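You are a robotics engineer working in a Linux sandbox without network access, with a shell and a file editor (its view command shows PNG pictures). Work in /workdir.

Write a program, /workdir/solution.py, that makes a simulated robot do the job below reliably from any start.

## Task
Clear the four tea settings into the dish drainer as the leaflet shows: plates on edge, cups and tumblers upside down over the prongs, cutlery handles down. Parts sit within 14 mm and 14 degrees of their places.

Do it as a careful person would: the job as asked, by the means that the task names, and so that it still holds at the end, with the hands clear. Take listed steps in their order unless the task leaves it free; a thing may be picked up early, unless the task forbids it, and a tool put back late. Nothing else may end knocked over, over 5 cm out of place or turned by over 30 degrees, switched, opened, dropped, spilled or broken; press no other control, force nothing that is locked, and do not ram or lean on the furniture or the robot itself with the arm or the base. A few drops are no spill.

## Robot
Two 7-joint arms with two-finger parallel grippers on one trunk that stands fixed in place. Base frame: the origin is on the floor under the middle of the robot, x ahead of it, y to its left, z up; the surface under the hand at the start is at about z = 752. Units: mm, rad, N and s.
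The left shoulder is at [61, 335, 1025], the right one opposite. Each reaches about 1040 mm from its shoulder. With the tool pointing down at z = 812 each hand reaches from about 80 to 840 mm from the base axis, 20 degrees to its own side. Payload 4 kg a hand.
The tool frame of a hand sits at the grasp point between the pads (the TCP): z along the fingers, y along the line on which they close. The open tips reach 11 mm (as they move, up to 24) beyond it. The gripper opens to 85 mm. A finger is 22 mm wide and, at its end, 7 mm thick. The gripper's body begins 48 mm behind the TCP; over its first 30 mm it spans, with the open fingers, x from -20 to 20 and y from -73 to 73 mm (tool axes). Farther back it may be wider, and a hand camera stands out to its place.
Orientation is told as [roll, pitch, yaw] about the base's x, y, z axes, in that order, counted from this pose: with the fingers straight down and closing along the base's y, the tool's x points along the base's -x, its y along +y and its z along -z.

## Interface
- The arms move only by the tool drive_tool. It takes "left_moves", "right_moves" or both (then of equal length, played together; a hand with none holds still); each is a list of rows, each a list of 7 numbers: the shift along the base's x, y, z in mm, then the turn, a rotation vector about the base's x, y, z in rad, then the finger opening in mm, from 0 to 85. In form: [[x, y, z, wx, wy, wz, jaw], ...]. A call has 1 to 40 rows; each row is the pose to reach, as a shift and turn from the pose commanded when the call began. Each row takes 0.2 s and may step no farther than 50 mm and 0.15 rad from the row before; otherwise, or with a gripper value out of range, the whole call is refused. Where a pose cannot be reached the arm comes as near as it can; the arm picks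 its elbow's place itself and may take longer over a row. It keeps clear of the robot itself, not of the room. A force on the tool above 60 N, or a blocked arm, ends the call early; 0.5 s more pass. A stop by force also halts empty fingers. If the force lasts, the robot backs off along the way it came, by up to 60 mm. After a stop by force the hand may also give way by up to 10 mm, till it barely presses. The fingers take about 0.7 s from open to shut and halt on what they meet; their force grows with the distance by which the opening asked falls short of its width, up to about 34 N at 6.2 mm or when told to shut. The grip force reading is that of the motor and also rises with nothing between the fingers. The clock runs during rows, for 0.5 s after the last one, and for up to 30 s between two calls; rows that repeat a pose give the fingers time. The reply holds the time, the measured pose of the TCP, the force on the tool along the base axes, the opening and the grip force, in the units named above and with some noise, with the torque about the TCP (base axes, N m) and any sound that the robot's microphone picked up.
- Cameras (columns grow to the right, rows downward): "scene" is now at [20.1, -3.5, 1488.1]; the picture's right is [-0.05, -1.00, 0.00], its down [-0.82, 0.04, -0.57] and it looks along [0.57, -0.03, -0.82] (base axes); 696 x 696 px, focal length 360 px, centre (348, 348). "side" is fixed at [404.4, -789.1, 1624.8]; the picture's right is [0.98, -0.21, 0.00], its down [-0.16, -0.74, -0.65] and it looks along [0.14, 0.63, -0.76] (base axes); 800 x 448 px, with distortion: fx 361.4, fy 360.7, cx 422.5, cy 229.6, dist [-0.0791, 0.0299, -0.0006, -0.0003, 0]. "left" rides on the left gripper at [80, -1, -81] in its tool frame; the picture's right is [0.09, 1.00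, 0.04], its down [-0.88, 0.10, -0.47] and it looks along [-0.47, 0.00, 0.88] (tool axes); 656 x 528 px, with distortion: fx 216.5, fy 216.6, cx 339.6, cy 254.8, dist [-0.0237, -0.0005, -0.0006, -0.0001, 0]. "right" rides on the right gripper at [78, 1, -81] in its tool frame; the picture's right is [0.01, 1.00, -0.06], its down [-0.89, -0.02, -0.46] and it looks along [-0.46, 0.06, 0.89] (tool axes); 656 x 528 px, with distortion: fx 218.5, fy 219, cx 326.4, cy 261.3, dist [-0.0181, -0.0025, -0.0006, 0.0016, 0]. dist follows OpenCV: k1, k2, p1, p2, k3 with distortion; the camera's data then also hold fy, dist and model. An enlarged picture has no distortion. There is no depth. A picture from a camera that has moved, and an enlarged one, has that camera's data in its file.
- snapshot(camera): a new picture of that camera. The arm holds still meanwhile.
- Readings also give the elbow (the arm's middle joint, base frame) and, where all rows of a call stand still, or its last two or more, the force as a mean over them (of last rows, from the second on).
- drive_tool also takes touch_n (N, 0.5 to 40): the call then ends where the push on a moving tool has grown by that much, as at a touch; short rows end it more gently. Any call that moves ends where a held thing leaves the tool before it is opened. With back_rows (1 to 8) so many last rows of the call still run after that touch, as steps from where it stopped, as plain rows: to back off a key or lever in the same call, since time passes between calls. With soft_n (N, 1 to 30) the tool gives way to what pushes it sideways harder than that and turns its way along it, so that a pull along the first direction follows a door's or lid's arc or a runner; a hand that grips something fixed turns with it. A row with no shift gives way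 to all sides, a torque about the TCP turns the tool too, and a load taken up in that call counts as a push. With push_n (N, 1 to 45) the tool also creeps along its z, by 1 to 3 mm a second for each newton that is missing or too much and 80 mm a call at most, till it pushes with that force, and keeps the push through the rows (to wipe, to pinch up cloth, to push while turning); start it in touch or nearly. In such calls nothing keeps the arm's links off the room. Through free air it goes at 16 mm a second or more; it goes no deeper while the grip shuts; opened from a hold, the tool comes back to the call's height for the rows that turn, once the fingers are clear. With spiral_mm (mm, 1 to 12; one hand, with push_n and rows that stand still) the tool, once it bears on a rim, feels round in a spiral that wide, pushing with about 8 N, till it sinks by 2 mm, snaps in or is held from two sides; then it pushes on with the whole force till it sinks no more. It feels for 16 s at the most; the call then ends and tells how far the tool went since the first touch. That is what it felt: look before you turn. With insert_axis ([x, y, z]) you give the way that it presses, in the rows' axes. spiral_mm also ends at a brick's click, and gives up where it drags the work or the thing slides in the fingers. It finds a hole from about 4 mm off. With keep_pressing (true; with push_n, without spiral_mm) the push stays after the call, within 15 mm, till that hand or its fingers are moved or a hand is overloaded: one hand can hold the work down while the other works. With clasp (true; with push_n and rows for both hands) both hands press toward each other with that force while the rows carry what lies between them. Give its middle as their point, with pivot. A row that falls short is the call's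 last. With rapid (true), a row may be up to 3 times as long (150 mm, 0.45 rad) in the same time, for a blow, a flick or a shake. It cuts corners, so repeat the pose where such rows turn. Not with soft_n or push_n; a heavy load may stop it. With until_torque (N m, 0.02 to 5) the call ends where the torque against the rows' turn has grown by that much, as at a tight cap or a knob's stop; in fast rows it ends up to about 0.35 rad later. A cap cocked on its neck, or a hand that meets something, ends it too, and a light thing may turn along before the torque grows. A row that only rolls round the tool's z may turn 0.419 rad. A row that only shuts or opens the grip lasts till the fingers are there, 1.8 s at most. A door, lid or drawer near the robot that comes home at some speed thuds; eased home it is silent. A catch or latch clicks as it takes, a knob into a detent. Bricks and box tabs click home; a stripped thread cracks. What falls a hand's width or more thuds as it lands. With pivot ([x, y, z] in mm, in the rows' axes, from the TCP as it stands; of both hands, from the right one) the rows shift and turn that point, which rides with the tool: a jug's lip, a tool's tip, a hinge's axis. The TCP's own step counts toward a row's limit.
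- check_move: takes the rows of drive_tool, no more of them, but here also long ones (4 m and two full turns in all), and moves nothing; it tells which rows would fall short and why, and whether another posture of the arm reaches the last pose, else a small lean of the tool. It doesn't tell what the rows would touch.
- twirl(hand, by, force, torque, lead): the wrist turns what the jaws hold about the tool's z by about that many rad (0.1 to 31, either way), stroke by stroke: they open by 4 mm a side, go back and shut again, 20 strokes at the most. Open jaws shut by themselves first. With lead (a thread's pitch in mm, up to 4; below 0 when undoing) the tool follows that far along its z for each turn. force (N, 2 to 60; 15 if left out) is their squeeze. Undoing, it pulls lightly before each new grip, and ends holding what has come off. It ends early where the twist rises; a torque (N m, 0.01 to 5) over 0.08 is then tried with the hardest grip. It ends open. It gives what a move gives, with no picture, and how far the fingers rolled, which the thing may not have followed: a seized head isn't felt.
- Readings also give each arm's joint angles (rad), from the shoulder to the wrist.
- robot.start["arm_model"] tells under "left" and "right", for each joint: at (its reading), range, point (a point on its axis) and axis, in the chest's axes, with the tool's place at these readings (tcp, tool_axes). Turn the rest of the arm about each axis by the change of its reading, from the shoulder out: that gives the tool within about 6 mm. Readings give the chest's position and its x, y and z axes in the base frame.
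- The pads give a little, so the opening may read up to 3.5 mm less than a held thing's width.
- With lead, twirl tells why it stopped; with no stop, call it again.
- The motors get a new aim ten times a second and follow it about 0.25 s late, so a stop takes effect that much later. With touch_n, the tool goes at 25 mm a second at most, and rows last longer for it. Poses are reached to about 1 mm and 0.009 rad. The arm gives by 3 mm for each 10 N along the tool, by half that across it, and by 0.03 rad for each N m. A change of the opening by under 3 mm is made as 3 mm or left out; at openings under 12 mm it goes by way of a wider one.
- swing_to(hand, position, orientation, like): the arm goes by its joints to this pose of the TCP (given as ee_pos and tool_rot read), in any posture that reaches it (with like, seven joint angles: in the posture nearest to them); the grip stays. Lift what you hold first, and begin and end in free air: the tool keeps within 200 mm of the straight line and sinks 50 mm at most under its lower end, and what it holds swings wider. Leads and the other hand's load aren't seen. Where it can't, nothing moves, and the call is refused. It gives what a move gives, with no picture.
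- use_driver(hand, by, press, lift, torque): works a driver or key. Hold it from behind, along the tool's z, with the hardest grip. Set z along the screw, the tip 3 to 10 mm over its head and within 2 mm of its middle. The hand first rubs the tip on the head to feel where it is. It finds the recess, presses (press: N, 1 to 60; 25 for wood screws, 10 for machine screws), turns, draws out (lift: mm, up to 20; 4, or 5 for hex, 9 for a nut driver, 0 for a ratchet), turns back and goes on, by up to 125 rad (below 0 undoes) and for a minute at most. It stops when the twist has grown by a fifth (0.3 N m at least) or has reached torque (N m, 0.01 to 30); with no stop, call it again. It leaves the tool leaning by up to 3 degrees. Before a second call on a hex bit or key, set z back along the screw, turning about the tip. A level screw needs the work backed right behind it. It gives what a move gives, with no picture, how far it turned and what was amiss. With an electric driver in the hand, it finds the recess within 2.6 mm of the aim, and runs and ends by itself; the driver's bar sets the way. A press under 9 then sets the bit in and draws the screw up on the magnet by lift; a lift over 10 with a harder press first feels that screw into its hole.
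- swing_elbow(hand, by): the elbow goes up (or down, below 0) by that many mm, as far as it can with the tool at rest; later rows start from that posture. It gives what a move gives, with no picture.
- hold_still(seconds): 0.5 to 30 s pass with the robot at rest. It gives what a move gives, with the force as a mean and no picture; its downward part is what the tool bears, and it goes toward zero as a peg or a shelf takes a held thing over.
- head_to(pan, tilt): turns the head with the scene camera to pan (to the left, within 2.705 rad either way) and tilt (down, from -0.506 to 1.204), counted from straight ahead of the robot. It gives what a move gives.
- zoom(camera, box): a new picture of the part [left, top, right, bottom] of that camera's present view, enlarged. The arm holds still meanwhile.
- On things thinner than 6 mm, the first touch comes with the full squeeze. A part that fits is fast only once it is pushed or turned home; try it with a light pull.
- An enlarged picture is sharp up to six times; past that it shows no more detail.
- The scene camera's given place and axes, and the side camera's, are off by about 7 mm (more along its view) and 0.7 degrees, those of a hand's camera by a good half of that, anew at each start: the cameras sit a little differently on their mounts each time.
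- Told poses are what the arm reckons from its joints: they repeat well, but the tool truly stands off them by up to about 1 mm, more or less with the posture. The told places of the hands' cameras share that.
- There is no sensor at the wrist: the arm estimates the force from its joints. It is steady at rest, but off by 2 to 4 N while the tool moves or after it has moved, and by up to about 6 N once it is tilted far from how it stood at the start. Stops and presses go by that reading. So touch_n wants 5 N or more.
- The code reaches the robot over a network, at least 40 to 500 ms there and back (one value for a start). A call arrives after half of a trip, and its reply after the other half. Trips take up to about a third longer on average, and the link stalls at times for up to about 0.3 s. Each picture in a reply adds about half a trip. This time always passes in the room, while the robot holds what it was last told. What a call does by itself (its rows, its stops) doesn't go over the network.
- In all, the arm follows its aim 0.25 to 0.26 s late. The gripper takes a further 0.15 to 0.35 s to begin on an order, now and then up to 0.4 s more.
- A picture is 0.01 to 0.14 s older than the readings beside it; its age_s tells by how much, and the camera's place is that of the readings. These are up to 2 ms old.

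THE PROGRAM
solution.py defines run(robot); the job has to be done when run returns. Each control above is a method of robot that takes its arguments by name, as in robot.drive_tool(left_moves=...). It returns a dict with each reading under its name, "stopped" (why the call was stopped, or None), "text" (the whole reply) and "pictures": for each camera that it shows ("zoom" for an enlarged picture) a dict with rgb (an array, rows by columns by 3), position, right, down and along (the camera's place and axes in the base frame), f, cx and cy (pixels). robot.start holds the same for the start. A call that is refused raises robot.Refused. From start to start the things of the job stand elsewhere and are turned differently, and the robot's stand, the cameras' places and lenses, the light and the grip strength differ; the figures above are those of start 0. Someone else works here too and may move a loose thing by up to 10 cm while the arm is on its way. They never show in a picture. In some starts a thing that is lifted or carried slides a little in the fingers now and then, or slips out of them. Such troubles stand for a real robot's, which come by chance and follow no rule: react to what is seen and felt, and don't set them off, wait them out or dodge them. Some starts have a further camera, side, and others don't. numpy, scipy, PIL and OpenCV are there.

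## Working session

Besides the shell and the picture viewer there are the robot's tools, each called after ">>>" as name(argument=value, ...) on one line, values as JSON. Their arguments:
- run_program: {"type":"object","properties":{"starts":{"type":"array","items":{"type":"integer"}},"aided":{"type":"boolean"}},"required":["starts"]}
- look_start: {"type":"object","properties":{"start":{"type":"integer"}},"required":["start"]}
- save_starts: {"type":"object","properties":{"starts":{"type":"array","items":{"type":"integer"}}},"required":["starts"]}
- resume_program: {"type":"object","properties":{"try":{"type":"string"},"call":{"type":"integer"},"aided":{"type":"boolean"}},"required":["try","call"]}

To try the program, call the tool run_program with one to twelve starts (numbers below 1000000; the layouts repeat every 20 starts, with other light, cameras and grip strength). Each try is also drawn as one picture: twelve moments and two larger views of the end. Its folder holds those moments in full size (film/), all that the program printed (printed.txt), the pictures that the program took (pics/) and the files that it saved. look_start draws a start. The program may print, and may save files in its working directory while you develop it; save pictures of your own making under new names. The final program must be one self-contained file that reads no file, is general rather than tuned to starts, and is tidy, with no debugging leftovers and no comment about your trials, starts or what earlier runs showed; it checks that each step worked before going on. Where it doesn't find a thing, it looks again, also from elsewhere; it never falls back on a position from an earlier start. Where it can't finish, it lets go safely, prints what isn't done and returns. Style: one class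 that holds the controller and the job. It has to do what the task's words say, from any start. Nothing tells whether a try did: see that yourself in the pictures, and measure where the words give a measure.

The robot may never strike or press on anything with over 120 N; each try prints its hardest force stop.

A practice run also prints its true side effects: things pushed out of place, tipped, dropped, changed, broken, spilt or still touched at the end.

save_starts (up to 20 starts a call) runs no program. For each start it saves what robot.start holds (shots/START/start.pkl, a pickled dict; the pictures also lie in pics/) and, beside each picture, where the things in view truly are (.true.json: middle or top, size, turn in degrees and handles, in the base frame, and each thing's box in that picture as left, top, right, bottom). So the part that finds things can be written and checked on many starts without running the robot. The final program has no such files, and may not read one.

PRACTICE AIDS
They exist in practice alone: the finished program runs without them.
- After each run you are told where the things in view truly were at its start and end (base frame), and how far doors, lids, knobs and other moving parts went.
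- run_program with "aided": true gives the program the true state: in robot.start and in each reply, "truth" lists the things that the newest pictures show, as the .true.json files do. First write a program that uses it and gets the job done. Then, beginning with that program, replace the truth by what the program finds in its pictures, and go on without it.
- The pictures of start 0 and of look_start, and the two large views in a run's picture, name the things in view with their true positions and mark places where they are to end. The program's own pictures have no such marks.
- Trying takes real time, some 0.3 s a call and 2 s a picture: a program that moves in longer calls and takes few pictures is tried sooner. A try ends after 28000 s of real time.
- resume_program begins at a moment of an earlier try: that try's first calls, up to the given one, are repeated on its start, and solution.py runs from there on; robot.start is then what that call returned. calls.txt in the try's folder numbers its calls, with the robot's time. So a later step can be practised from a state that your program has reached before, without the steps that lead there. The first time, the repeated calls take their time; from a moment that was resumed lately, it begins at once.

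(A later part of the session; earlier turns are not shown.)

```bash
cd /workdir && cat src/b_arm.py
```

```text
    # ------------------------------------------------------------------ kinematics

    def tool(self, hand):
        rotation = Rotation.from_euler("xyz", self.state[hand + "_tool_rot"]).as_matrix()
        return pose(self.state[hand + "_ee_pos"], rotation @ DOWN)

    def joints(self, hand):
        return np.array(self.state[hand + "_joint angles"])

    def opening(self, hand):
        return self.state[hand + "_opening"]

    def read_arm(self, hand):
        model = self.robot.start["arm_model"][hand]
        chest = pose(self.state["chest position"], np.transpose(self.state["chest axes"]))
        tool = pose(model["tcp"], Rotation.from_matrix(np.transpose(model["tool_axes"])).as_matrix())
        low, high = np.transpose(model["range"])
        return Record(at=np.array(model["at"]), low=low, high=high, points=carry(chest, model["point"]),
                      axes=unit(model["axis"]) @ chest[:3, :3].T, tool=chest @ tool)

    def forward(self, hand, q):
        """Joint points, joint axes and tool poses for rows of joint angles."""
        arm = self.arm[hand]
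        chain = np.tile(np.eye(4), (len(q), 1, 1))
        link = chain.copy()
        points, directions = [], []
        for point, axis, angle in zip(arm.points, arm.axes, (q - arm.at).T):
            points.append(carry(chain, point))
            directions.append(chain[:, :3, :3] @ axis)
            link[:, :3, :3] = turn(axis, angle)
            link[:, :3, 3] = point - link[:, :3, :3] @ point
            chain = chain @ link
        return np.stack(points, 1), np.stack(directions, 1), chain @ arm.tool

    def solve(self, hand, q, targets, rounds=6, oriented=True):
        """The joint angles near q that reach the targets, and the room left to the joints' ends."""
        q = np.array(q)
        for remaining in range(rounds, -1, -1):
            points, directions, tools = self.forward(hand, q)
            offset = targets[:, :3, :3] @ np.swapaxes(tools[:, :3, :3], 1, 2)
            twist = (offset - np.swapaxes(offset, 1, 2))[:, (2, 0, 1), (1, 2, 0)] / 2
            error = np.concatenate([(targets[:, :3, 3] - tools[:, :3, 3]) / 400, twist * oriented], 1)
            if not remaining:
                break
            levers = np.cross(directions, tools[:, None, :3, 3] - points)
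            rates = np.concatenate([levers / 400, directions * oriented], 2)
            normal = np.swapaxes(rates, 1, 2) @ rates + 2e-4 * np.eye(6)
            step = (rates @ np.linalg.solve(normal, error[..., None]))[..., 0]
            q += step / np.maximum(1, np.abs(step).max(1, keepdims=True) / 0.4)
        arm = self.arm[hand]
        room = np.minimum(q - arm.low - [0, 0, 0, 0.2, 0, 0, 0], arm.high - q).min(1)
        return q, np.where(length(error, axis=1) < 2e-3, room, -1.0)

    def postures(self, hand, targets):
        """Arm postures for each target, over elbow places and both bends of the wrist."""
        arm, side = self.arm[hand], SIDE[hand]
        shoulder = np.r_[arm.points[0, :2], arm.points[1, 2]]
        upper, lower = length(arm.points[3] - arm.points[1]), length(arm.points[5] - arm.points[3])
        wrists = targets[:, :3, 3] - length(arm.tool[:3, 3] - arm.points[5]) * targets[:, :3, 2] - shoulder
        span = length(wrists, axis=1)
        within = np.flatnonzero((span > 250) & (span < upper + lower - 3))
        index, swivel, bend = (a.ravel() for a in np.meshgrid(within, (-0.7, -0.3, 0.1, 0.45, 0.8, 1.15), (1, -1)))
        if not len(index):
            return index, np.zeros((0, 7))
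        wrist, span = wrists[index], span[index, None]
        outward = side * unit(np.cross(EZ, wrist))
        upward = side * np.cross(unit(wrist), outward)
        along = (upper ** 2 - lower ** 2 + span ** 2) / (2 * span)
        bulge = np.cos(swivel)[:, None] * upward + np.sin(swivel)[:, None] * outward
        elbow = along * unit(wrist) + np.sqrt(upper ** 2 - along ** 2) * bulge
        frame, angles = np.tile(np.eye(3), (len(index), 1, 1)), []
        for direction, sign in ((unit(elbow), 1), (unit(wrist - elbow), 1), (targets[index, :3, 2], bend)):
            x, y, z = np.einsum("nij,ni->jn", frame, direction)
            angles += [np.arctan2(sign * y, sign * x), sign * np.arccos(np.clip(z, -1, 1))]
            frame = frame @ turn(EZ, angles[-2]) @ turn(EY, angles[-1])
        x, y, _ = np.einsum("nij,ni->jn", frame, -targets[index, :3, 0])
        seeds = np.stack(angles + [np.arctan2(y, x)], 1) * [-side, 1, side, 1, side, 1, side]
        q, room = self.solve(hand, seeds, targets[index], 4)
        good = room > 0.08
        return index[good], q[good]

    # ------------------------------------------------------------------- clearance

    @staticmethod
    def tip(opening):
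        """How far the finger tips reach beyond the TCP at this opening."""
        return np.sqrt(57.5 ** 2 - (opening / 2 - 5.7) ** 2) - 33.0

    def hand_balls(self, hand, opening):
        """Balls (x, y, z, radius) in the tool frame that cover the gripper and the wrist."""
        half, tip = opening / 2, self.tip(opening)
        crank = 0.8 * (1 - opening / 85) - 0.12
        knuckle = np.array([28 + 31.7 * np.cos(crank), -83.5 + 31.7 * np.sin(crank)])
        joint = np.array([half + 22, tip - 51])
        finger = [(7.5, half + 4, tip - 4, 4), (2.5, half + 4, tip - 4, 4)]
        finger += [(4.5, half + 7, tip - back, 7.5) for back in (13, 23, 33)]
        finger += [(11, half + 9, tip - 45, 9), (11, (half + 22) / 2, (tip - 122) / 2, 9)]
        finger += [(5, *(joint + part * (knuckle - joint)), 10) for part in (0, 0.33, 0.67, 1)]
        balls = [(a * x, b * y, z, r) for x, y, z, r in finger for a in (-1, 1) for b in (-1, 1)]
        balls += [(0, -14, -72, 26), (0, 14, -72, 26), (0, 0, -103, 42), (0, 0, -135, 44), (-35, 0, -110, 22)]
        balls += [(55, y, -152, 22) for y in (-30, 0, 30)]
        balls += [(0, 0, z, 47) for z in (-175, -215, -260, -309)]
        balls.append((*carry(self.mount[hand], (0, 0, -12)), 30))
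        return np.array(balls)

    def arm_balls(self, hand, q):
        """Middles of the balls of 55 mm radius that cover the upper arm and the forearm."""
        points = self.forward(hand, q)[0]
        parts = np.linspace(0.2, 1, 5)[None, :, None]
        return np.concatenate([points[:, [a]] + parts * (points[:, [b]] - points[:, [a]])
                               for a, b in ((1, 3), (3, 5))], 1)

    @staticmethod
    def box(frame, low, high):
        low, high = np.asarray(low, float), np.asarray(high, float)
        return Record(into=inverse(frame @ pose((low + high) / 2)), half=(high - low) / 2)

    @staticmethod
    def ring(frame, inner, outer, low, high):
        return Record(into=inverse(frame @ pose((0, 0, (low + high) / 2))), radius=(inner + outer) / 2,
                      half=np.array([outer - inner, high - low]) / 2)

    @staticmethod
    def gap(points, radii, solids):
        """The least distance between each row of balls and the solids."""
        least = np.full(points.shape[:-2], 200.0)
        for solid in solids:
            local = points @ solid.into[:3, :3].T + solid.into[:3, 3]
            if len(solid.half) == 2:
                local = np.stack([np.hypot(local[..., 0], local[..., 1]) - solid.radius, local[..., 2]], -1)
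            outside = length(np.maximum(np.abs(local) - solid.half, 0), axis=-1)
            least = np.minimum(least, (outside - radii).min(-1))
        return least

    def hand_gap(self, hand, poses, opening, solids):
        balls = self.hand_balls(hand, opening)
        return self.gap(carry(poses, balls[:, :3]), balls[:, 3], solids)

    def solids_of(self, kind, frame):
        if kind == "plate":
            rings, boxes = [(0, 44, 0, 6), (44, 51, 3, 11), (51, 58, 8, 15), (58, 74.7, 13, 18)], []
        elif kind in VESSELS:
            rings = [(0, ROUND[kind].mouth[0] - 0.5, 0, ROUND[kind].mouth[1])]
            boxes = [((20, -3.5, 12), (45, 3.5, 46))] * (kind == "cup")
        else:
            edge = edge_of(kind)
            parts = [np.r_[edge[k:k + 4], edge[k:k + 4] * [1, -1, 1]] for k in range(0, len(edge) - 1, 3)]
            rings, boxes = [], [(part.min(0) - EZ, part.max(0) + EZ) for part in parts]
        return ([self.ring(frame, *self.scale * np.array(ring)) for ring in rings]
                + [self.box(frame, *self.scale * np.array(box)) for box in boxes])

    def rack_solids(self):
        s = self.scale
        boxes = [((-210, -143, 0), (210, 143, RACK_FLOOR)), ((-197, -128, 0), (-26, -42, HOLE_TOP)),
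                 ((-190, 24, 0), (-15, 83, PEG_TOP)), ((-210, 8, 0), (-4, 98, 31))]
        boxes += [((-210, v - 3, 0), (210, v + 3, 34)) for v in (-140, 140)]
        boxes += [((u - 3, -143, 0), (u + 3, 143, 34)) for u in (-207, 207)]
        boxes += [((u - 2, -102, 0), (u + 2, 102, PRONG_TOP[kind])) for kind, u in PRONG_U.items()]
        return [self.box(self.rack, s * np.array(low), s * np.array(high)) for low, high in boxes]

    def solids(self, *without):
        """The table and all that stands on it, but for the given things and those in the hands."""
        skipped = [id(thing) for thing in (*without, *self.held.values())]
        solids = self.furniture + [self.box(np.eye(4), (-300, -1500, 0), (2500, 1500, self.table))]
        solids += [] if self.rack is None else self.rack_solids()
        for thing in self.things:
            if id(thing) not in skipped and thing.pose is not None:
                solids += self.solids_of(thing.kind, thing.pose)
        return solids

    def body_balls(self, hand, q, loaded=True):
        """Middles and radii of the balls that cover an arm with its hand and load, for rows of joint angles."""
        balls = self.hand_balls(hand, self.opening(hand))
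        if loaded and self.held[hand]:
            balls = np.r_[balls, self.load_balls(self.held[hand])]
        links = self.arm_balls(hand, q)
        points = np.concatenate([carry(self.forward(hand, q)[2], balls[:, :3]), links], 1)
        return points, np.r_[balls[:, 3], np.full(links.shape[1], 55.0)]

    def load_balls(self, thing):
        if thing.kind == "plate":
            balls = [(*(58 * heading(a) + 10 * EZ), 18) for a in np.arange(12) * 30 * DEG] + [(0, 0, 10, 25)]
        elif thing.kind in VESSELS:
            balls = [(0, 0, z, 31) for z in (18, ROUND[thing.kind].mouth[1] - 18)] + [(30, 0, 28, 18)]
        else:
            balls = [(x, 0, 0, 12) for x in range(-60, 61, 20)]
        balls = self.scale * np.array(balls, float)
        return np.c_[carry(thing.grip, balls[:, :3]), balls[:, 3]]

    def gap_to_other_arm(self, hand, points, radii):
        others, other_radii = self.body_balls(OTHER[hand], self.joints(OTHER[hand])[None])
        large, other_large = radii > 8, other_radii > 8
        apart = length(points[:, large, None] - others[0, other_large], axis=-1)
        return (apart - radii[large, None] - other_radii[other_large]).min((1, 2))

    def path_gaps(self, hand, path):
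        """The clearance of an arm with its load at each step of a path of joint angles."""
        points, radii = self.body_balls(hand, path)
        return np.minimum(self.gap(points, radii, self.solids()),
                          self.gap_to_other_arm(hand, points, radii))

    # -------------------------------------------------------------------- planning

    def strain(self, hand, first, ways):
        """How awkward it is to go each way (a row of poses) from each first posture."""
        q, room, bend, stride = first, np.inf, np.inf, 0.0
        for step in range(ways.shape[1]):
            following, left = self.solve(hand, q, ways[:, step], 6 if step else 1)
            stride = np.maximum(stride, np.abs(following - q).max(1))
            q, room = following, np.minimum(room, left)
            bend = np.minimum(bend, q[:, 5] * np.sign(first[:, 5]))
        gap = self.gap(self.arm_balls(hand, q)[:, :-1], 55.0, self.solids())
        strain = (0.8 * (first[:, 5] < 0) + 12 * np.maximum(0, 0.35 - room) + 6 * np.maximum(0, 0.4 - bend)
                  + 3 * np.maximum(0, 0.3 - first[:, 1]) + 0.5 * np.maximum(0, np.abs(first[:, 2] + 0.5) - 0.5))
        return np.where((room < 0.08) | (gap < 15) | (bend < 0.1) | (stride > 1.2), np.inf, strain)

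    def best_postures(self, hand, ways, effort):
        """For each way its best first posture and the cost of taking that up."""
        index, first = self.postures(hand, ways[:, 0])
        costs, best = np.full(len(ways), np.inf), np.zeros((len(ways), 7))
        if len(index):
            change = np.abs(first - self.joints(hand))
            cost = effort * (0.5 * change.max(1) + 0.1 * change.sum(1)) + self.strain(hand, first, ways[index])
            for k in np.argsort(-cost):
                costs[index[k]], best[index[k]] = cost[k], first[k]
        return best, costs

    def choose(self, hand, ways, costs=0.0, effort=1.0, batch=80):
        """A plan for the cheapest of the ways that the arm can go, or None."""
        ways, costs = np.asarray(ways), costs + np.zeros(len(ways))
        order = [k for k in np.argsort(costs, kind="stable") if np.isfinite(costs[k])]
        found = None
        for begin in range(0, len(order), batch):
            part = order[begin:begin + batch]
            if found and found.cost < costs[part[0]] + 0.5:
                break
            q, extra = self.best_postures(hand, ways[part], effort)
            total = extra + costs[part]
            k = int(np.argmin(total))
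            if total[k] < (found.cost if found else np.inf):
                found = Record(hand=hand, index=part[k], way=ways[part[k]], q=q[k], cost=total[k])
        return found

    # ---------------------------------------------------------------------- moving

    @staticmethod
    def steps(start, targets, stride, twist):
        """Poses from start through the targets, no farther apart than stride and twist."""
        poses = []
        for target in targets:
            change = difference(start, target)
            count = int(max(1, np.ceil(length(change[:3]) / stride), np.ceil(length(change[3:]) / twist)))
            poses += [nudged(start, change * k / count) for k in range(1, count + 1)]
            start = target
        return poses

    def note(self, hand, reply, target):
        """Takes in the reply to a move and tells whether the tool got to its target."""
        self.state.update(reply)
        error = difference(self.tool(hand), target)
        arrived = not reply["stopped"] and length(error[:3]) < 6 and length(error[3:]) < 0.05
        self.aim[hand] = target if arrived else self.tool(hand)
        if not arrived or "sound" in reply["text"]: self.log("   short:", hand, reply["stopped"], error.round(2), self.joints(hand), [l for l in reply["text"].split("\n") if not l.startswith(("left_", "right_", "chest", "head"))])  # DEBUG
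        thing = self.held[hand]
        if thing:
            thing.pose = self.tool(hand) @ thing.grip
            if self.opening(hand) < max(1.0, thing.width - 12):
                self.held[hand] = None
                self.forget(thing)
                raise RuntimeError(f"a {thing.kind} slipped out of the {hand} hand")
        return arrived

    def drive(self, hand, *targets, jaw=None, stride=STRIDE, twist=TWIST, rest=0, **options):
        """Moves the tool in straight lines through the targets; tells whether it got there."""
        if jaw is not None:
            self.jaw[hand] = float(np.clip(jaw, 0, 85))
        poses = self.steps(self.aim[hand], targets, stride, twist) + [targets[-1]] * rest
        for begin in range(0, len(poses), 40):
            part = poses[begin:begin + 40]
            rows = [difference(self.aim[hand], step).tolist() + [self.jaw[hand]] for step in part]
            if not self.note(hand, self.robot.drive_tool(**{hand + "_moves": rows}, **options), part[-1]):
                return False
        return True

    def grip(self, hand, *openings, rest=1):
        """Takes the fingers through these openings and returns the one that they end at."""
        openings = [float(np.clip(opening, 0, 85)) for opening in openings]
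        self.jaw[hand] = openings[-1]
        rows = [[0.0] * 6 + [opening] for opening in openings + openings[-1:] * rest]
        self.note(hand, self.robot.drive_tool(**{hand + "_moves": rows}), self.aim[hand])
        return self.opening(hand)

    def swing(self, hand, q):
        target = self.forward(hand, q[None])[2][0]
        rotation = target[:3, :3] @ DOWN
        yaw = np.arctan2(rotation[1, 0], rotation[0, 0])
        rest = turn(EZ, -yaw) @ rotation
        angles = [np.arctan2(-rest[1, 2], rest[1, 1]), np.arctan2(-rest[2, 0], rest[0, 0]), yaw]
        reply = self.robot.swing_to(hand=hand, position=target[:3, 3].tolist(),
                                    orientation=[float(a) for a in angles], like=q.tolist())
        return self.note(hand, reply, target)

    def follow(self, hand, poses):
        """The joint angles with which the arm would follow these poses, or None where it could not."""
        path = [self.joints(hand)]
        for step in poses:
            q, room = self.solve(hand, path[-1][None], step[None], 3)
            if room[0] < 0.05 or np.abs(q[0] - path[-1]).max() > 0.4:
                return None
            path.append(q[0])

    def is_clear(self, hand, path, wanted):
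        """Whether a path keeps the wanted clearance, or near its ends at least the one that they have."""
        gaps = self.path_gaps(hand, path)
        gone = np.r_[0, np.cumsum(np.abs(np.diff(path, axis=0)).max(1))]
        needed = np.minimum(gaps[0] - 2 + 25 * gone, gaps[-1] - 2 + 25 * (gone[-1] - gone))
        return bool(np.all(gaps >= np.minimum(needed, wanted)))

    @staticmethod
    def blend(start, end):
        return np.linspace(start, end, int(np.abs(end - start).max() / 0.07) + 4)

    def paths(self, hand, goal):
        """Paths of joint angles to a posture, first with the TCP on a straight line, then on higher arches."""
        plain = self.blend(self.joints(hand), goal)
        tools = self.forward(hand, plain)[2]
        part = np.linspace(0, 1, len(plain))[:, None]
        line = tools[0, :3, 3] + part * (tools[-1, :3, 3] - tools[0, :3, 3])
        arch = np.minimum(1, 3.5 * np.minimum(part, 1 - part))
        inward = np.r_[480, SIDE[hand] * 330, 0] - line.mean(0) * [1, 1, 0]
        for bulge in [h * EZ for h in (0, 50, 110)] + [h * EZ + inward for h in (60, 140, 240)]:
            tools[:, :3, 3] = line + arch * bulge
            path, room = self.solve(hand, plain, tools, 8, oriented=False)
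            if room[1:-1].min() > 0.03:
                yield path
        yield plain

    def can_swing(self, hand, start, end, wanted):
        path = self.blend(start, end)
        points = self.forward(hand, path)[2][:, :3, 3]
        line = np.linspace(points[0], points[-1], len(points))
        return (length(points - line, axis=1).max() < 120 and points[:, 2].min() > line[:, 2].min() - 30
                and self.is_clear(hand, path, wanted))

    def driven_way(self, plan, path, wanted):
        """Poses along a path by which the arm can be driven into a posture fit for the plan, or None."""
        hand = plan.hand
        tools = self.forward(hand, path)[2]
        marks = [self.aim[hand]]
        for here, following in zip(tools[1:], tools[2:]):
            change = difference(marks[-1], following)
            if length(change[:3]) > STRIDE or length(change[3:]) > TWIST:
                marks.append(here)
        marks = marks[1:] + [plan.way[0]]
        driven = self.follow(hand, self.steps(self.aim[hand], marks, STRIDE, TWIST))
        if driven is None or np.abs(driven[:, 5]).min() < 0.25 or np.abs(driven[-1] - plan.q).max() > 0.9:
            return None
        reached, planned = self.strain(hand, np.array([driven[-1], plan.q]), np.array([plan.way] * 2))
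        return marks if reached < planned + 0.4 and self.is_clear(hand, driven, wanted) else None

    def swing_along(self, hand, path, wanted):
        at, last = 0, len(path) - 1
        farthest = last
        while at < last:
            ahead = range(farthest, at, -3)
            to = next((k for k in ahead if self.can_swing(hand, path[at], path[k], wanted - 5)), ahead[-1])
            try:
                if not self.swing(hand, path[to]):
                    return False
                at, farthest = to, last
            except self.robot.Refused:
                if to - at < 2:
                    return False
                farthest = (at + to) // 2
        return True

    def travel(self, plan, meeting=False):
        """Takes the arm through free air to the beginning of a planned way; the other arm makes room."""
        hand = plan.hand
        if not meeting:
            passing = self.body_balls(hand, next(self.paths(hand, plan.q)))
            gaps = self.gap_to_other_arm(hand, *passing)
            if gaps[-1] < 90 or gaps.min() < min(50, gaps[0] - 5):
                self.park(OTHER[hand])
        for wanted in (30, 30, 15, 8):
            path = next((p for p in self.paths(hand, plan.q) if self.is_clear(hand, p, wanted)), None)
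            if path is not None:
                marks = self.driven_way(plan, path, wanted)
                if self.drive(hand, *marks) if marks else self.swing_along(hand, path, wanted):
                    return
        raise RuntimeError(f"the {hand} arm finds no free way")

    def park(self, hand, place=(400, 360)):
        """Takes the hand up and out to its own side."""
        position = (place[0], SIDE[hand] * place[1], self.table + 270)
        ways = pose(position, turn(EZ, np.arange(0, 360, 20) * DEG) @ DOWN)[:, None]
        self.travel(self.choose(hand, ways), meeting=True)
```

```bash
cd /workdir && cat src/c_see.py src/d_match.py
```

```text
    # -------------------------------------------------------------------- pictures

    @staticmethod
    def told_pose(picture):
        rotation = np.column_stack([picture["right"], picture["down"], picture["along"]])
        return pose(picture["position"], Rotation.from_matrix(rotation).as_matrix())

    def view_of(self, camera, picture, told=None):
        told = self.told_pose(picture) if told is None else told
        return Record(camera=camera, rgb=picture["rgb"].astype(np.float32), told=told,
                      pose=told @ self.camera_error[camera], distortion=picture.get("dist", (0, 0, 0, 0, 0)),
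                      focal=np.array([picture["f"], picture.get("fy", picture["f"])]),
                      centre=np.array([picture["cx"], picture["cy"]]) - 0.5, maps={},
                      arms=[self.body_balls(hand, self.joints(hand)[None], loaded=False) for hand in HANDS])

    @staticmethod
    def project(view, points):
        local = (points - view.pose[:3, 3]) @ view.pose[:3, :3]
        flat = np.clip(local[..., :2] / np.maximum(local[..., 2:], 1.0), -2, 2)
        if any(view.distortion):
            k1, k2, p1, p2, k3 = view.distortion
            x, y = flat[..., 0], flat[..., 1]
            r = np.minimum(x * x + y * y, 3.5)
            gain = 1 + r * (k1 + r * (k2 + r * k3))
            flat = np.stack([x * gain + 2 * p1 * x * y + p2 * (r + 2 * x * x),
                             y * gain + 2 * p2 * x * y + p1 * (r + 2 * y * y)], -1)
        return flat * view.focal + view.centre

    def sample(self, view, image, points):
        """The values that an image of this view has at a table of points."""
        pixels = self.project(view, points).astype(np.float32)
        return cv2.remap(image, pixels, None, cv2.INTER_LINEAR, borderMode=cv2.BORDER_REPLICATE)

    def look(self, camera, points=None, margin=0.0):
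        """A new view: enlarged on the points and a margin round them, or else the whole picture."""
        if points is not None:
            told = self.tool(camera) @ self.mount[camera] if camera in HANDS else None
            whole = self.view_of(camera, self.lens[camera], told)
            around = margin * np.r_[whole.pose[:3, :3].T, -whole.pose[:3, :3].T]
            pixels = self.project(whole, (np.reshape(points, (-1, 1, 3)) + around).reshape(-1, 3))
            size = np.array(whole.rgb.shape[1::-1])
            low, high = np.clip(pixels.min(0), 0, size), np.clip(pixels.max(0), 0, size)
            if (high - low).min() > 12:
                reply = self.robot.zoom(camera=camera, box=[int(edge) for edge in (*low, *high)])
                self.seen = reply.get("truth", [])  # DEBUG
                self.keep_view(camera, reply["pictures"]["zoom"])  # DEBUG
                return self.view_of(camera, reply["pictures"]["zoom"])
        self.lens[camera] = self.robot.snapshot(camera=camera)["pictures"][camera]
        return self.view_of(camera, self.lens[camera])

    @staticmethod
    def grid(frame, half_x, half_y, step):
        x, y = np.meshgrid(np.arange(-half_x, half_x + 1e-6, step), np.arange(-half_y, half_y + 1e-6, step))
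        return carry(frame, np.stack([x, y, 0 * x], -1))

    # ------------------------------------------------------- finding the drainer

    @staticmethod
    def holes():
        return np.array([(u, v, HOLE_TOP) for v in HOLE_V.values() for u in HOLE_U])

    def darkness(self, view, grid, step):
        """How much darker a hole-sized disc is than the ring round it, at each point of a grid."""
        shade = np.log(self.sample(view, view.rgb, grid).mean(2) + 25)
        size = int(14 / step)
        apart = step * np.hypot(*np.ogrid[-size:size + 1, -size:size + 1])
        disc, ring = (apart < 6.5).astype(np.float32), ((apart > 11) & (apart < 14)).astype(np.uint8)
        return cv2.erode(cv2.blur(shade, (3, 3)), ring) - cv2.filter2D(shade, -1, disc / disc.sum())

    def match_holes(self, view, frame, reach, angles):
        """The best match of the eight holes in a level plane: its strength, its angle and the holes' places."""
        step = 1.5
        grid = self.grid(frame, reach + 90, reach + 60, step)
        dark = np.clip(cv2.dilate(self.darkness(view, grid, step), np.ones((3, 3))), 0, 0.5)
        dark = cv2.GaussianBlur(dark, (0, 0), 1)
        matches = []
        for angle, size in product(angles, (0.95, 0.98, 1.01, 1.04)):
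            pattern = size * (self.holes() - self.holes().mean(0)) @ turn(EZ, angle).T
            total = sum(np.roll(dark, -np.round(hole[1::-1] / step).astype(int), (0, 1)) for hole in pattern)
            best = np.unravel_index(np.argmax(total), total.shape)
            matches.append((total[best] / 8, angle, grid[best] + pattern @ frame[:3, :3].T))
        return max(matches, key=lambda match: match[0])

    def hole_middle(self, view, guess):
        """The middle of the round rim near the guess, or None where no whole rim shows."""
        rays = np.array([heading(a) for a in np.arange(48) * 7.5 * DEG])
        radii = np.arange(4, 13.5, 0.1)
        for _ in range(2):
            shade = self.sample(view, view.rgb, guess + rays[:, None] * radii[:, None]).mean(2)
            rim = rays[:, :2] * radii[np.argmax(ndimage.gaussian_filter1d(shade, 3, order=1), 1), None]
            circle = least_squares(lambda c: length(rim - c[:2], axis=1) - c[2], (0, 0, HOLE_RADIUS),
                                   loss="cauchy", f_scale=0.4)
            guess = guess + np.r_[circle.x[:2], 0]
        whole = np.mean(np.abs(circle.fun) < 0.6) > 0.7 and abs(circle.x[2] - HOLE_RADIUS) < 1.2
        return guess if whole else None

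    def sight_holes(self, view):
        """The holes of the cutlery block that a view shows, and their pixels."""
        frame = self.rack @ pose(self.scale * self.holes().mean(0))
        middles = [self.hole_middle(view, guess) for guess in self.match_holes(view, frame, 35, (0,))[2]]
        shown = [k for k, middle in enumerate(middles) if middle is not None]
        if len(shown) < 6:
            return []
        return [(view, self.holes()[shown], self.project(view, np.array([middles[k] for k in shown])))]

    def adjust(self, sightings):
        """Fits the drainer's place and size and the cameras' mounting errors to the sightings of the holes."""
        cameras = list(self.camera_error)
        spread = np.concatenate([[30, 30, 12, 0.1, 0.04]] + [np.repeat([4, 0.007], 3) * (1 if c in HANDS else 2)
                                                             for c in cameras])
        first = np.r_[self.rack[:3, 3], np.arctan2(self.rack[1, 0], self.rack[0, 0]), 1, np.zeros(18)]

        def misfit(x):
            values = first + x * spread
            self.rack, self.table, self.scale = pose(values[:3], turn(EZ, values[3])), values[2], values[4]
            for camera, error in zip(cameras, values[5:].reshape(-1, 6)):
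                self.camera_error[camera] = nudged(np.eye(4), error)
            errors = [0.3 * x]
            for view, holes, pixels in sightings:
                view.pose = view.told @ self.camera_error[view.camera]
                points = carry(self.rack, self.scale * holes)
                distance = length(points.mean(0) - view.pose[:3, 3])
                errors.append(((self.project(view, points) - pixels) * distance / view.focal).ravel())
            return np.concatenate(errors)

        errors = misfit(least_squares(misfit, np.zeros(23), loss="soft_l1").x)
        return np.sqrt(np.mean(errors[23:] ** 2))

    def find_drainer(self):
        """Finds the drainer roughly, from the head, and returns the sighting."""
        frame = pose((480, 110, ROUGH_TABLE + HOLE_TOP), turn(EZ, -90 * DEG))
        for pan, reach in ((0.0, 190), (0.2, 300), (-0.2, 300)):
            self.state.update(self.robot.head_to(pan=pan, tilt=0.95))
            self.look("scene")
            view = self.look("scene", self.grid(frame, reach + 90, reach + 60, 30))
            strength, angle, holes = self.match_holes(view, frame, reach, np.arange(-30, 31, 2) * DEG)
            rotation = turn(EZ, angle - 90 * DEG)
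            self.rack = pose(holes.mean(0) - rotation @ self.holes().mean(0), rotation)
            sightings = self.sight_holes(view)
            if sightings:
                self.adjust(sightings)
                return sightings
        raise RuntimeError("the dish drainer is not in sight")

    def viewpoint(self, hand, target, distance, rotation):
        """The tool pose with this rotation from which the hand's camera faces the target."""
        return pose(target - rotation @ carry(self.mount[hand], (0, -0.1 * distance, distance)), rotation)

    def calibrate(self):
        """Looks at the cutlery block from several sides with each hand."""
        sightings = self.find_drainer()
        for hand in HANDS:
            count = len(sightings)
            for spin, lean, bearing, distance in ((0, 25, 0, 300), (50, 38, -60, 230), (100, 12, 0, 210),
                                                  (150, 30, 40, 260), (100, 30, 0, 300), (20, 20, -30, 250)):
                if len(sightings) == count + 4:
                    break
                target = carry(self.rack, self.scale * self.holes().mean(0))
                outward = unit((target - self.arm[hand].points[0]) * [1, 1, 0])
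                ways, costs = [], []
                for more_spin, more_lean, part in product((0, -25, 25), (0, 10, 20), (1, 0.5, 0)):
                    hinge = np.cross(turn(EZ, SIDE[hand] * bearing * part * DEG) @ outward, EZ)
                    rotation = (turn(hinge, (lean + more_lean) * DEG)
                                @ turn(EZ, SIDE[hand] * (spin + more_spin) * DEG) @ DOWN)
                    ways.append([self.viewpoint(hand, target, distance, rotation)])
                    costs.append(abs(more_spin) / 25 + more_lean / 10 + 2 * (1 - part))
                low = self.hand_gap(hand, np.array(ways)[:, 0], self.jaw[hand], self.solids()) < 40
                plan = self.choose(hand, ways, np.where(low, np.inf, costs))
                if plan:
                    self.travel(plan)
                    self.drive(hand, self.aim[hand], rest=2)
                    sightings += self.sight_holes(self.look(hand, carry(self.rack, self.scale * self.holes()), 40))
                    self.adjust(sightings)
            self.park(hand)
            if len(sightings) < count + 3:
                raise RuntimeError(f"the {hand} camera does not see the cutlery block")
        if self.adjust(sightings) > 1.0:
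            raise RuntimeError("the views of the cutlery block do not agree")
        for view, holes, _ in sightings:
            between = carry(self.rack, self.scale * (holes + [14, 0, 0]))
            self.grey[view.camera] = np.median(self.sample(view, view.rgb, between[None])[0], 0)

    def find_leaflet(self):
        """Finds the bright card behind the drainer, so that the arms keep clear of it."""
        view = self.look("scene")
        shade = cv2.dilate(np.log(view.rgb.mean(2) + 25), np.ones((3, 3)))
        places = self.grid(pose(self.rack[:3, 3] + (270, -100, 0)), 110, 200, 8).reshape(-1, 1, 3)
        frames = pose(places, turn(EZ, np.arange(-21, 22, 3) * DEG) @ turn(EY, 30 * DEG)).reshape(-1, 4, 4)
        inside, outside = ([(0, y, margin) for y in range(-190, 191, 38)]
                           + [(0, y, z) for y in (margin - 210, 210 - margin) for z in (40, 80, 120, 160)]
                           for margin in (12, -12))
        bright, dark = (self.sample(view, shade, carry(frames, points)) for points in (inside, outside))
        frame = frames[np.argmax(np.clip(bright - dark, 0, 0.6).mean(1))]
        self.furniture = [self.box(frame, (-8, -222, 0), (200, 222, 310))]
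        self.log("leaflet", frame[:3, 3], np.arctan2(-frame[0, 1], frame[1, 1]) / DEG)  # DEBUG

    # ------------------------------------------------------------ matching outlines

    def prepare(self, view):
        """Adds to a view its maps of colour, of edge directions and of what the arms leave in sight."""
        smooth = cv2.GaussianBlur(view.rgb, (0, 0), 1.1)
        grey = self.grey[view.camera]
        red, green, blue = np.moveaxis(np.log(smooth * (grey.mean() / grey) + 8), 2, 0)
        bluish = np.clip((blue - red - 0.12) / 0.15, 0, 1) * np.clip((green - red) / 0.06, 0, 1)
        yellow = np.clip((green - blue - 0.45) / 0.25, 0, 1) * np.clip((0.55 - red + green) / 0.15, 0, 1)
        level = cv2.blur(smooth, (25, 25)) + 30
        dx, dy = (cv2.Sobel(smooth, -1, *order, scale=1 / 8) / level for order in ((1, 0), (0, 1)))
        doubled = np.dstack([(dx * dx - dy * dy).mean(2), (2 * dx * dy).mean(2)])
        power = length(doubled, axis=2)
        floor = 4 * np.median(power) + 1e-4
        view.maps = {"plate": bluish, "cup": bluish, "handle": bluish, "tumbler": yellow, "fork": 1 - bluish,
                     "spoon": 1 - bluish, "edges": doubled / (cv2.dilate(power, np.ones((5, 5))) + floor)[..., None]}
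        view.open = np.ones(power.shape, np.float32)
        for points, radii in view.arms:
            depths = (points[0] - view.pose[:3, 3]) @ view.pose[:3, 2]
            for pixel, depth, radius in zip(self.project(view, points[0]), depths, radii):
                if depth > 2 * radius:
                    cv2.circle(view.open, pixel.astype(int).tolist(), int((radius + 1) * view.focal[0] / depth), 0, -1)
        view.clear = view.open.copy()

    @staticmethod
    def edge_map(view, blur):
        """The edge directions of a view, spread over about this many pixels."""
        blur = 2 ** (round(2 * np.log2(np.clip(blur, 0.7, 16))) / 2)
        if blur not in view.maps:
            spread = cv2.GaussianBlur(view.maps["edges"], (0, 0), blur) * np.float32(np.hypot(blur, 1))
            view.maps[blur] = spread / np.sqrt(0.6 + 0.4 * (spread ** 2).sum(2, keepdims=True))
        return view.maps[blur]

    def contours(self, kind, poses, eye):
        """In a thing's own frame, the lines where it shows edges to an eye and points where it shows its colour."""
        if kind in CUTLERY:
            edge = edge_of(kind)[None]
            tines = [edge[:, -7:-1] * [1, part, 1] for part in (-0.76, -0.39, 0.39, 0.76)] * (kind == "fork")
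            return [edge, edge * [1, -1, 1]] + tines, (edge * [1, 0, 1])[:, 2:-7]
        eye = np.einsum("nij,ni->nj", poses[:, :3, :3], eye - poses[:, :3, 3]) / self.scale
        if kind == "handle":
            across = 2.8 * unit(np.cross(np.gradient(HANDLE, axis=0), eye[:, None] - HANDLE))
            return [HANDLE + across, HANDLE - across], HANDLE[None]
        shape, (x, y, z) = ROUND[kind], eye.T
        mouth, foot = np.array(shape.mouth), np.array(shape.foot)
        side = np.arccos(np.clip((foot[0] + (mouth[0] - foot[0]) * z / mouth[1]) / np.hypot(x, y), -1, 1))

        def arc(circle, span, count):
            angles = np.arctan2(y, x)[:, None] + span[:, None] * np.linspace(-1, 1, count)
            return circle[0] * heading(angles) + circle[1] * EZ

        rim = np.where(z > mouth[1], np.pi, side)
        walls = np.stack([arc(circle, side, 2) for circle in np.linspace(foot, mouth, 8)], 2)
        walls *= (np.sin(side) > 0.01)[:, None, None, None]
        lines = [arc(mouth, rim, 29), arc(foot, np.where(z < 0, np.pi, side), 15), walls[:, 0], walls[:, 1]]
        lines += [arc(ring, np.pi * (z > mouth[1]), 25) for ring in shape.rings]
        if kind == "plate":
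            return lines, arc((52, 12), rim, 20)
        skin = [arc(foot + part * (mouth - foot), 0.7 * side, 5) for part in (0.2, 0.5, 0.8)]
        return lines, np.concatenate(skin + [arc(mouth - (1.1, 0.3), rim, 12)], 1)

    def match(self, views, kind, poses, blur=1.0):
        """For each pose of a thing: how well its edges and its colour show, and how much of it is in sight."""
        sums = np.zeros((5, len(poses)))
        for view in views:
            lines, skin = self.contours(kind, poses, view.pose[:3, 3])
            joined = np.concatenate([np.arange(line.shape[1]) > 0 for line in lines])[1:]
            pixels = self.project(view, carry(poses, self.scale * np.concatenate(lines, 1))).astype(np.float32)
            middles, (dx, dy) = (pixels[:, 1:] + pixels[:, :-1]) / 2, np.moveaxis(np.diff(pixels, axis=1), 2, 0)
            density = view.focal[0] / length(poses[:, :3, 3] - view.pose[:3, 3], axis=1).mean()
            edges = cv2.remap(self.edge_map(view, blur * density), middles, None, cv2.INTER_LINEAR)
            size = np.hypot(dx, dy) + 1e-6
            along = -(edges[..., 0] * (dx * dx - dy * dy) + edges[..., 1] * 2 * dx * dy) / size ** 2
            weight = joined * size / density
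            shown = weight * cv2.remap(view.clear, middles, None, cv2.INTER_LINEAR)
            pixels = self.project(view, carry(poses, self.scale * skin)).astype(np.float32)
            colour, clear = (cv2.remap(m, pixels, None, cv2.INTER_LINEAR) for m in (view.maps[kind], view.clear))
            sums += [part.sum(1) for part in (shown * along, shown, weight, colour * clear, clear)]
        edge, colour = sums[0] / (0.75 * sums[1] + 0.25 * sums[2]), sums[3] / (sums[4] + 1)
        return Record(edge=edge, colour=colour, shown=sums[1] / sums[2], score=edge * (0.3 + 0.7 * np.sqrt(colour)))

    def fit(self, views, kind, seeds, freedom, blur=3.0, keep=1, finest=0.5):
        """The poses that match best near the seeds; the rows of freedom are the shifts and turns allowed."""
        centre = pose(self.scale * middle_of(kind))
        poses, count, reach = np.reshape(seeds, (-1, 4, 4)), 14 * len(freedom), 1.0
        while reach * blur > 0.25 * finest:
            draws = self.random.normal(size=(len(poses), max(count, 200 // len(poses)), len(freedom)))
            draws *= reach * self.random.choice([0.0, 0.3, 0.8], draws.shape)
            draws[:, 0] = 0
            starts = np.repeat(poses @ centre, draws.shape[1], 0)
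            tried = nudged(starts, draws.reshape(len(starts), -1) @ freedom) @ inverse(centre)
            scores = self.match(views, kind, tried, max(finest, reach * blur)).score.reshape(len(poses), -1)
            order = np.argsort(-scores.max(1))[:max(keep, int(0.7 * len(poses)))]
            poses = tried.reshape(len(poses), -1, 4, 4)[order, scores.argmax(1)[order]]
            reach *= 0.78
        return poses[:keep]

    def mask(self, views, thing):
        """Marks what the other things hide of this one, or all that they cover while its place is unknown."""
        for view in views:
            if not view.maps:
                self.prepare(view)
            view.clear, eye = view.open.copy(), view.pose[:3, 3]
            distance = np.inf if thing.pose is None else length(self.middle(thing) - eye)
            for other in self.things:
                if other is thing or other.pose is None or length(self.middle(other) - eye) > distance:
                    continue
                lines = self.contours(other.kind, other.pose[None], eye)[0]
                pixels = [self.project(view, carry(other.pose, self.scale * line[0])).astype(np.int32) for line in lines]
                if other.kind in CUTLERY:
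                    border = np.r_[pixels[0], pixels[1][::-1]]
                elif thing.kind in CUTLERY and other.kind == "plate" and other.pose[2, 2] > 0.9:
                    continue
                else:
                    border = cv2.convexHull(np.concatenate(pixels))
                cv2.fillPoly(view.clear, [border], 0)
                cv2.polylines(view.clear, [border], True, 0, int(3 * view.focal[0] / length(self.middle(other) - eye)) + 1)

    def middle(self, thing):
        return carry(thing.pose, self.scale * middle_of(thing.kind))

    def spot_handle(self, views, cup):
        """Turns a cup's pose about its axis to where the views so far show its handle."""
        spun = cup.pose @ pose(rotation=turn(EZ, np.arange(144) * 2.5 * DEG))
        for view in views:
            for line in self.contours("cup", cup.pose[None], view.pose[:3, 3])[0]:
                pixels = self.project(view, carry(cup.pose, self.scale * line[0])).astype(np.int32)
                width = 3 * view.focal[0] / length(self.middle(cup) - view.pose[:3, 3])
                cv2.polylines(view.clear, [pixels], False, 0, int(width) + 1)
            found = self.match([view], "handle", spun, 0.8)
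            cup.votes = 0.8 * cup.votes + found.edge * found.colour * np.sqrt(found.shown)
        best = np.argmax(cup.votes)
        cup.pose, cup.votes = spun[best], np.roll(cup.votes, -best)
```

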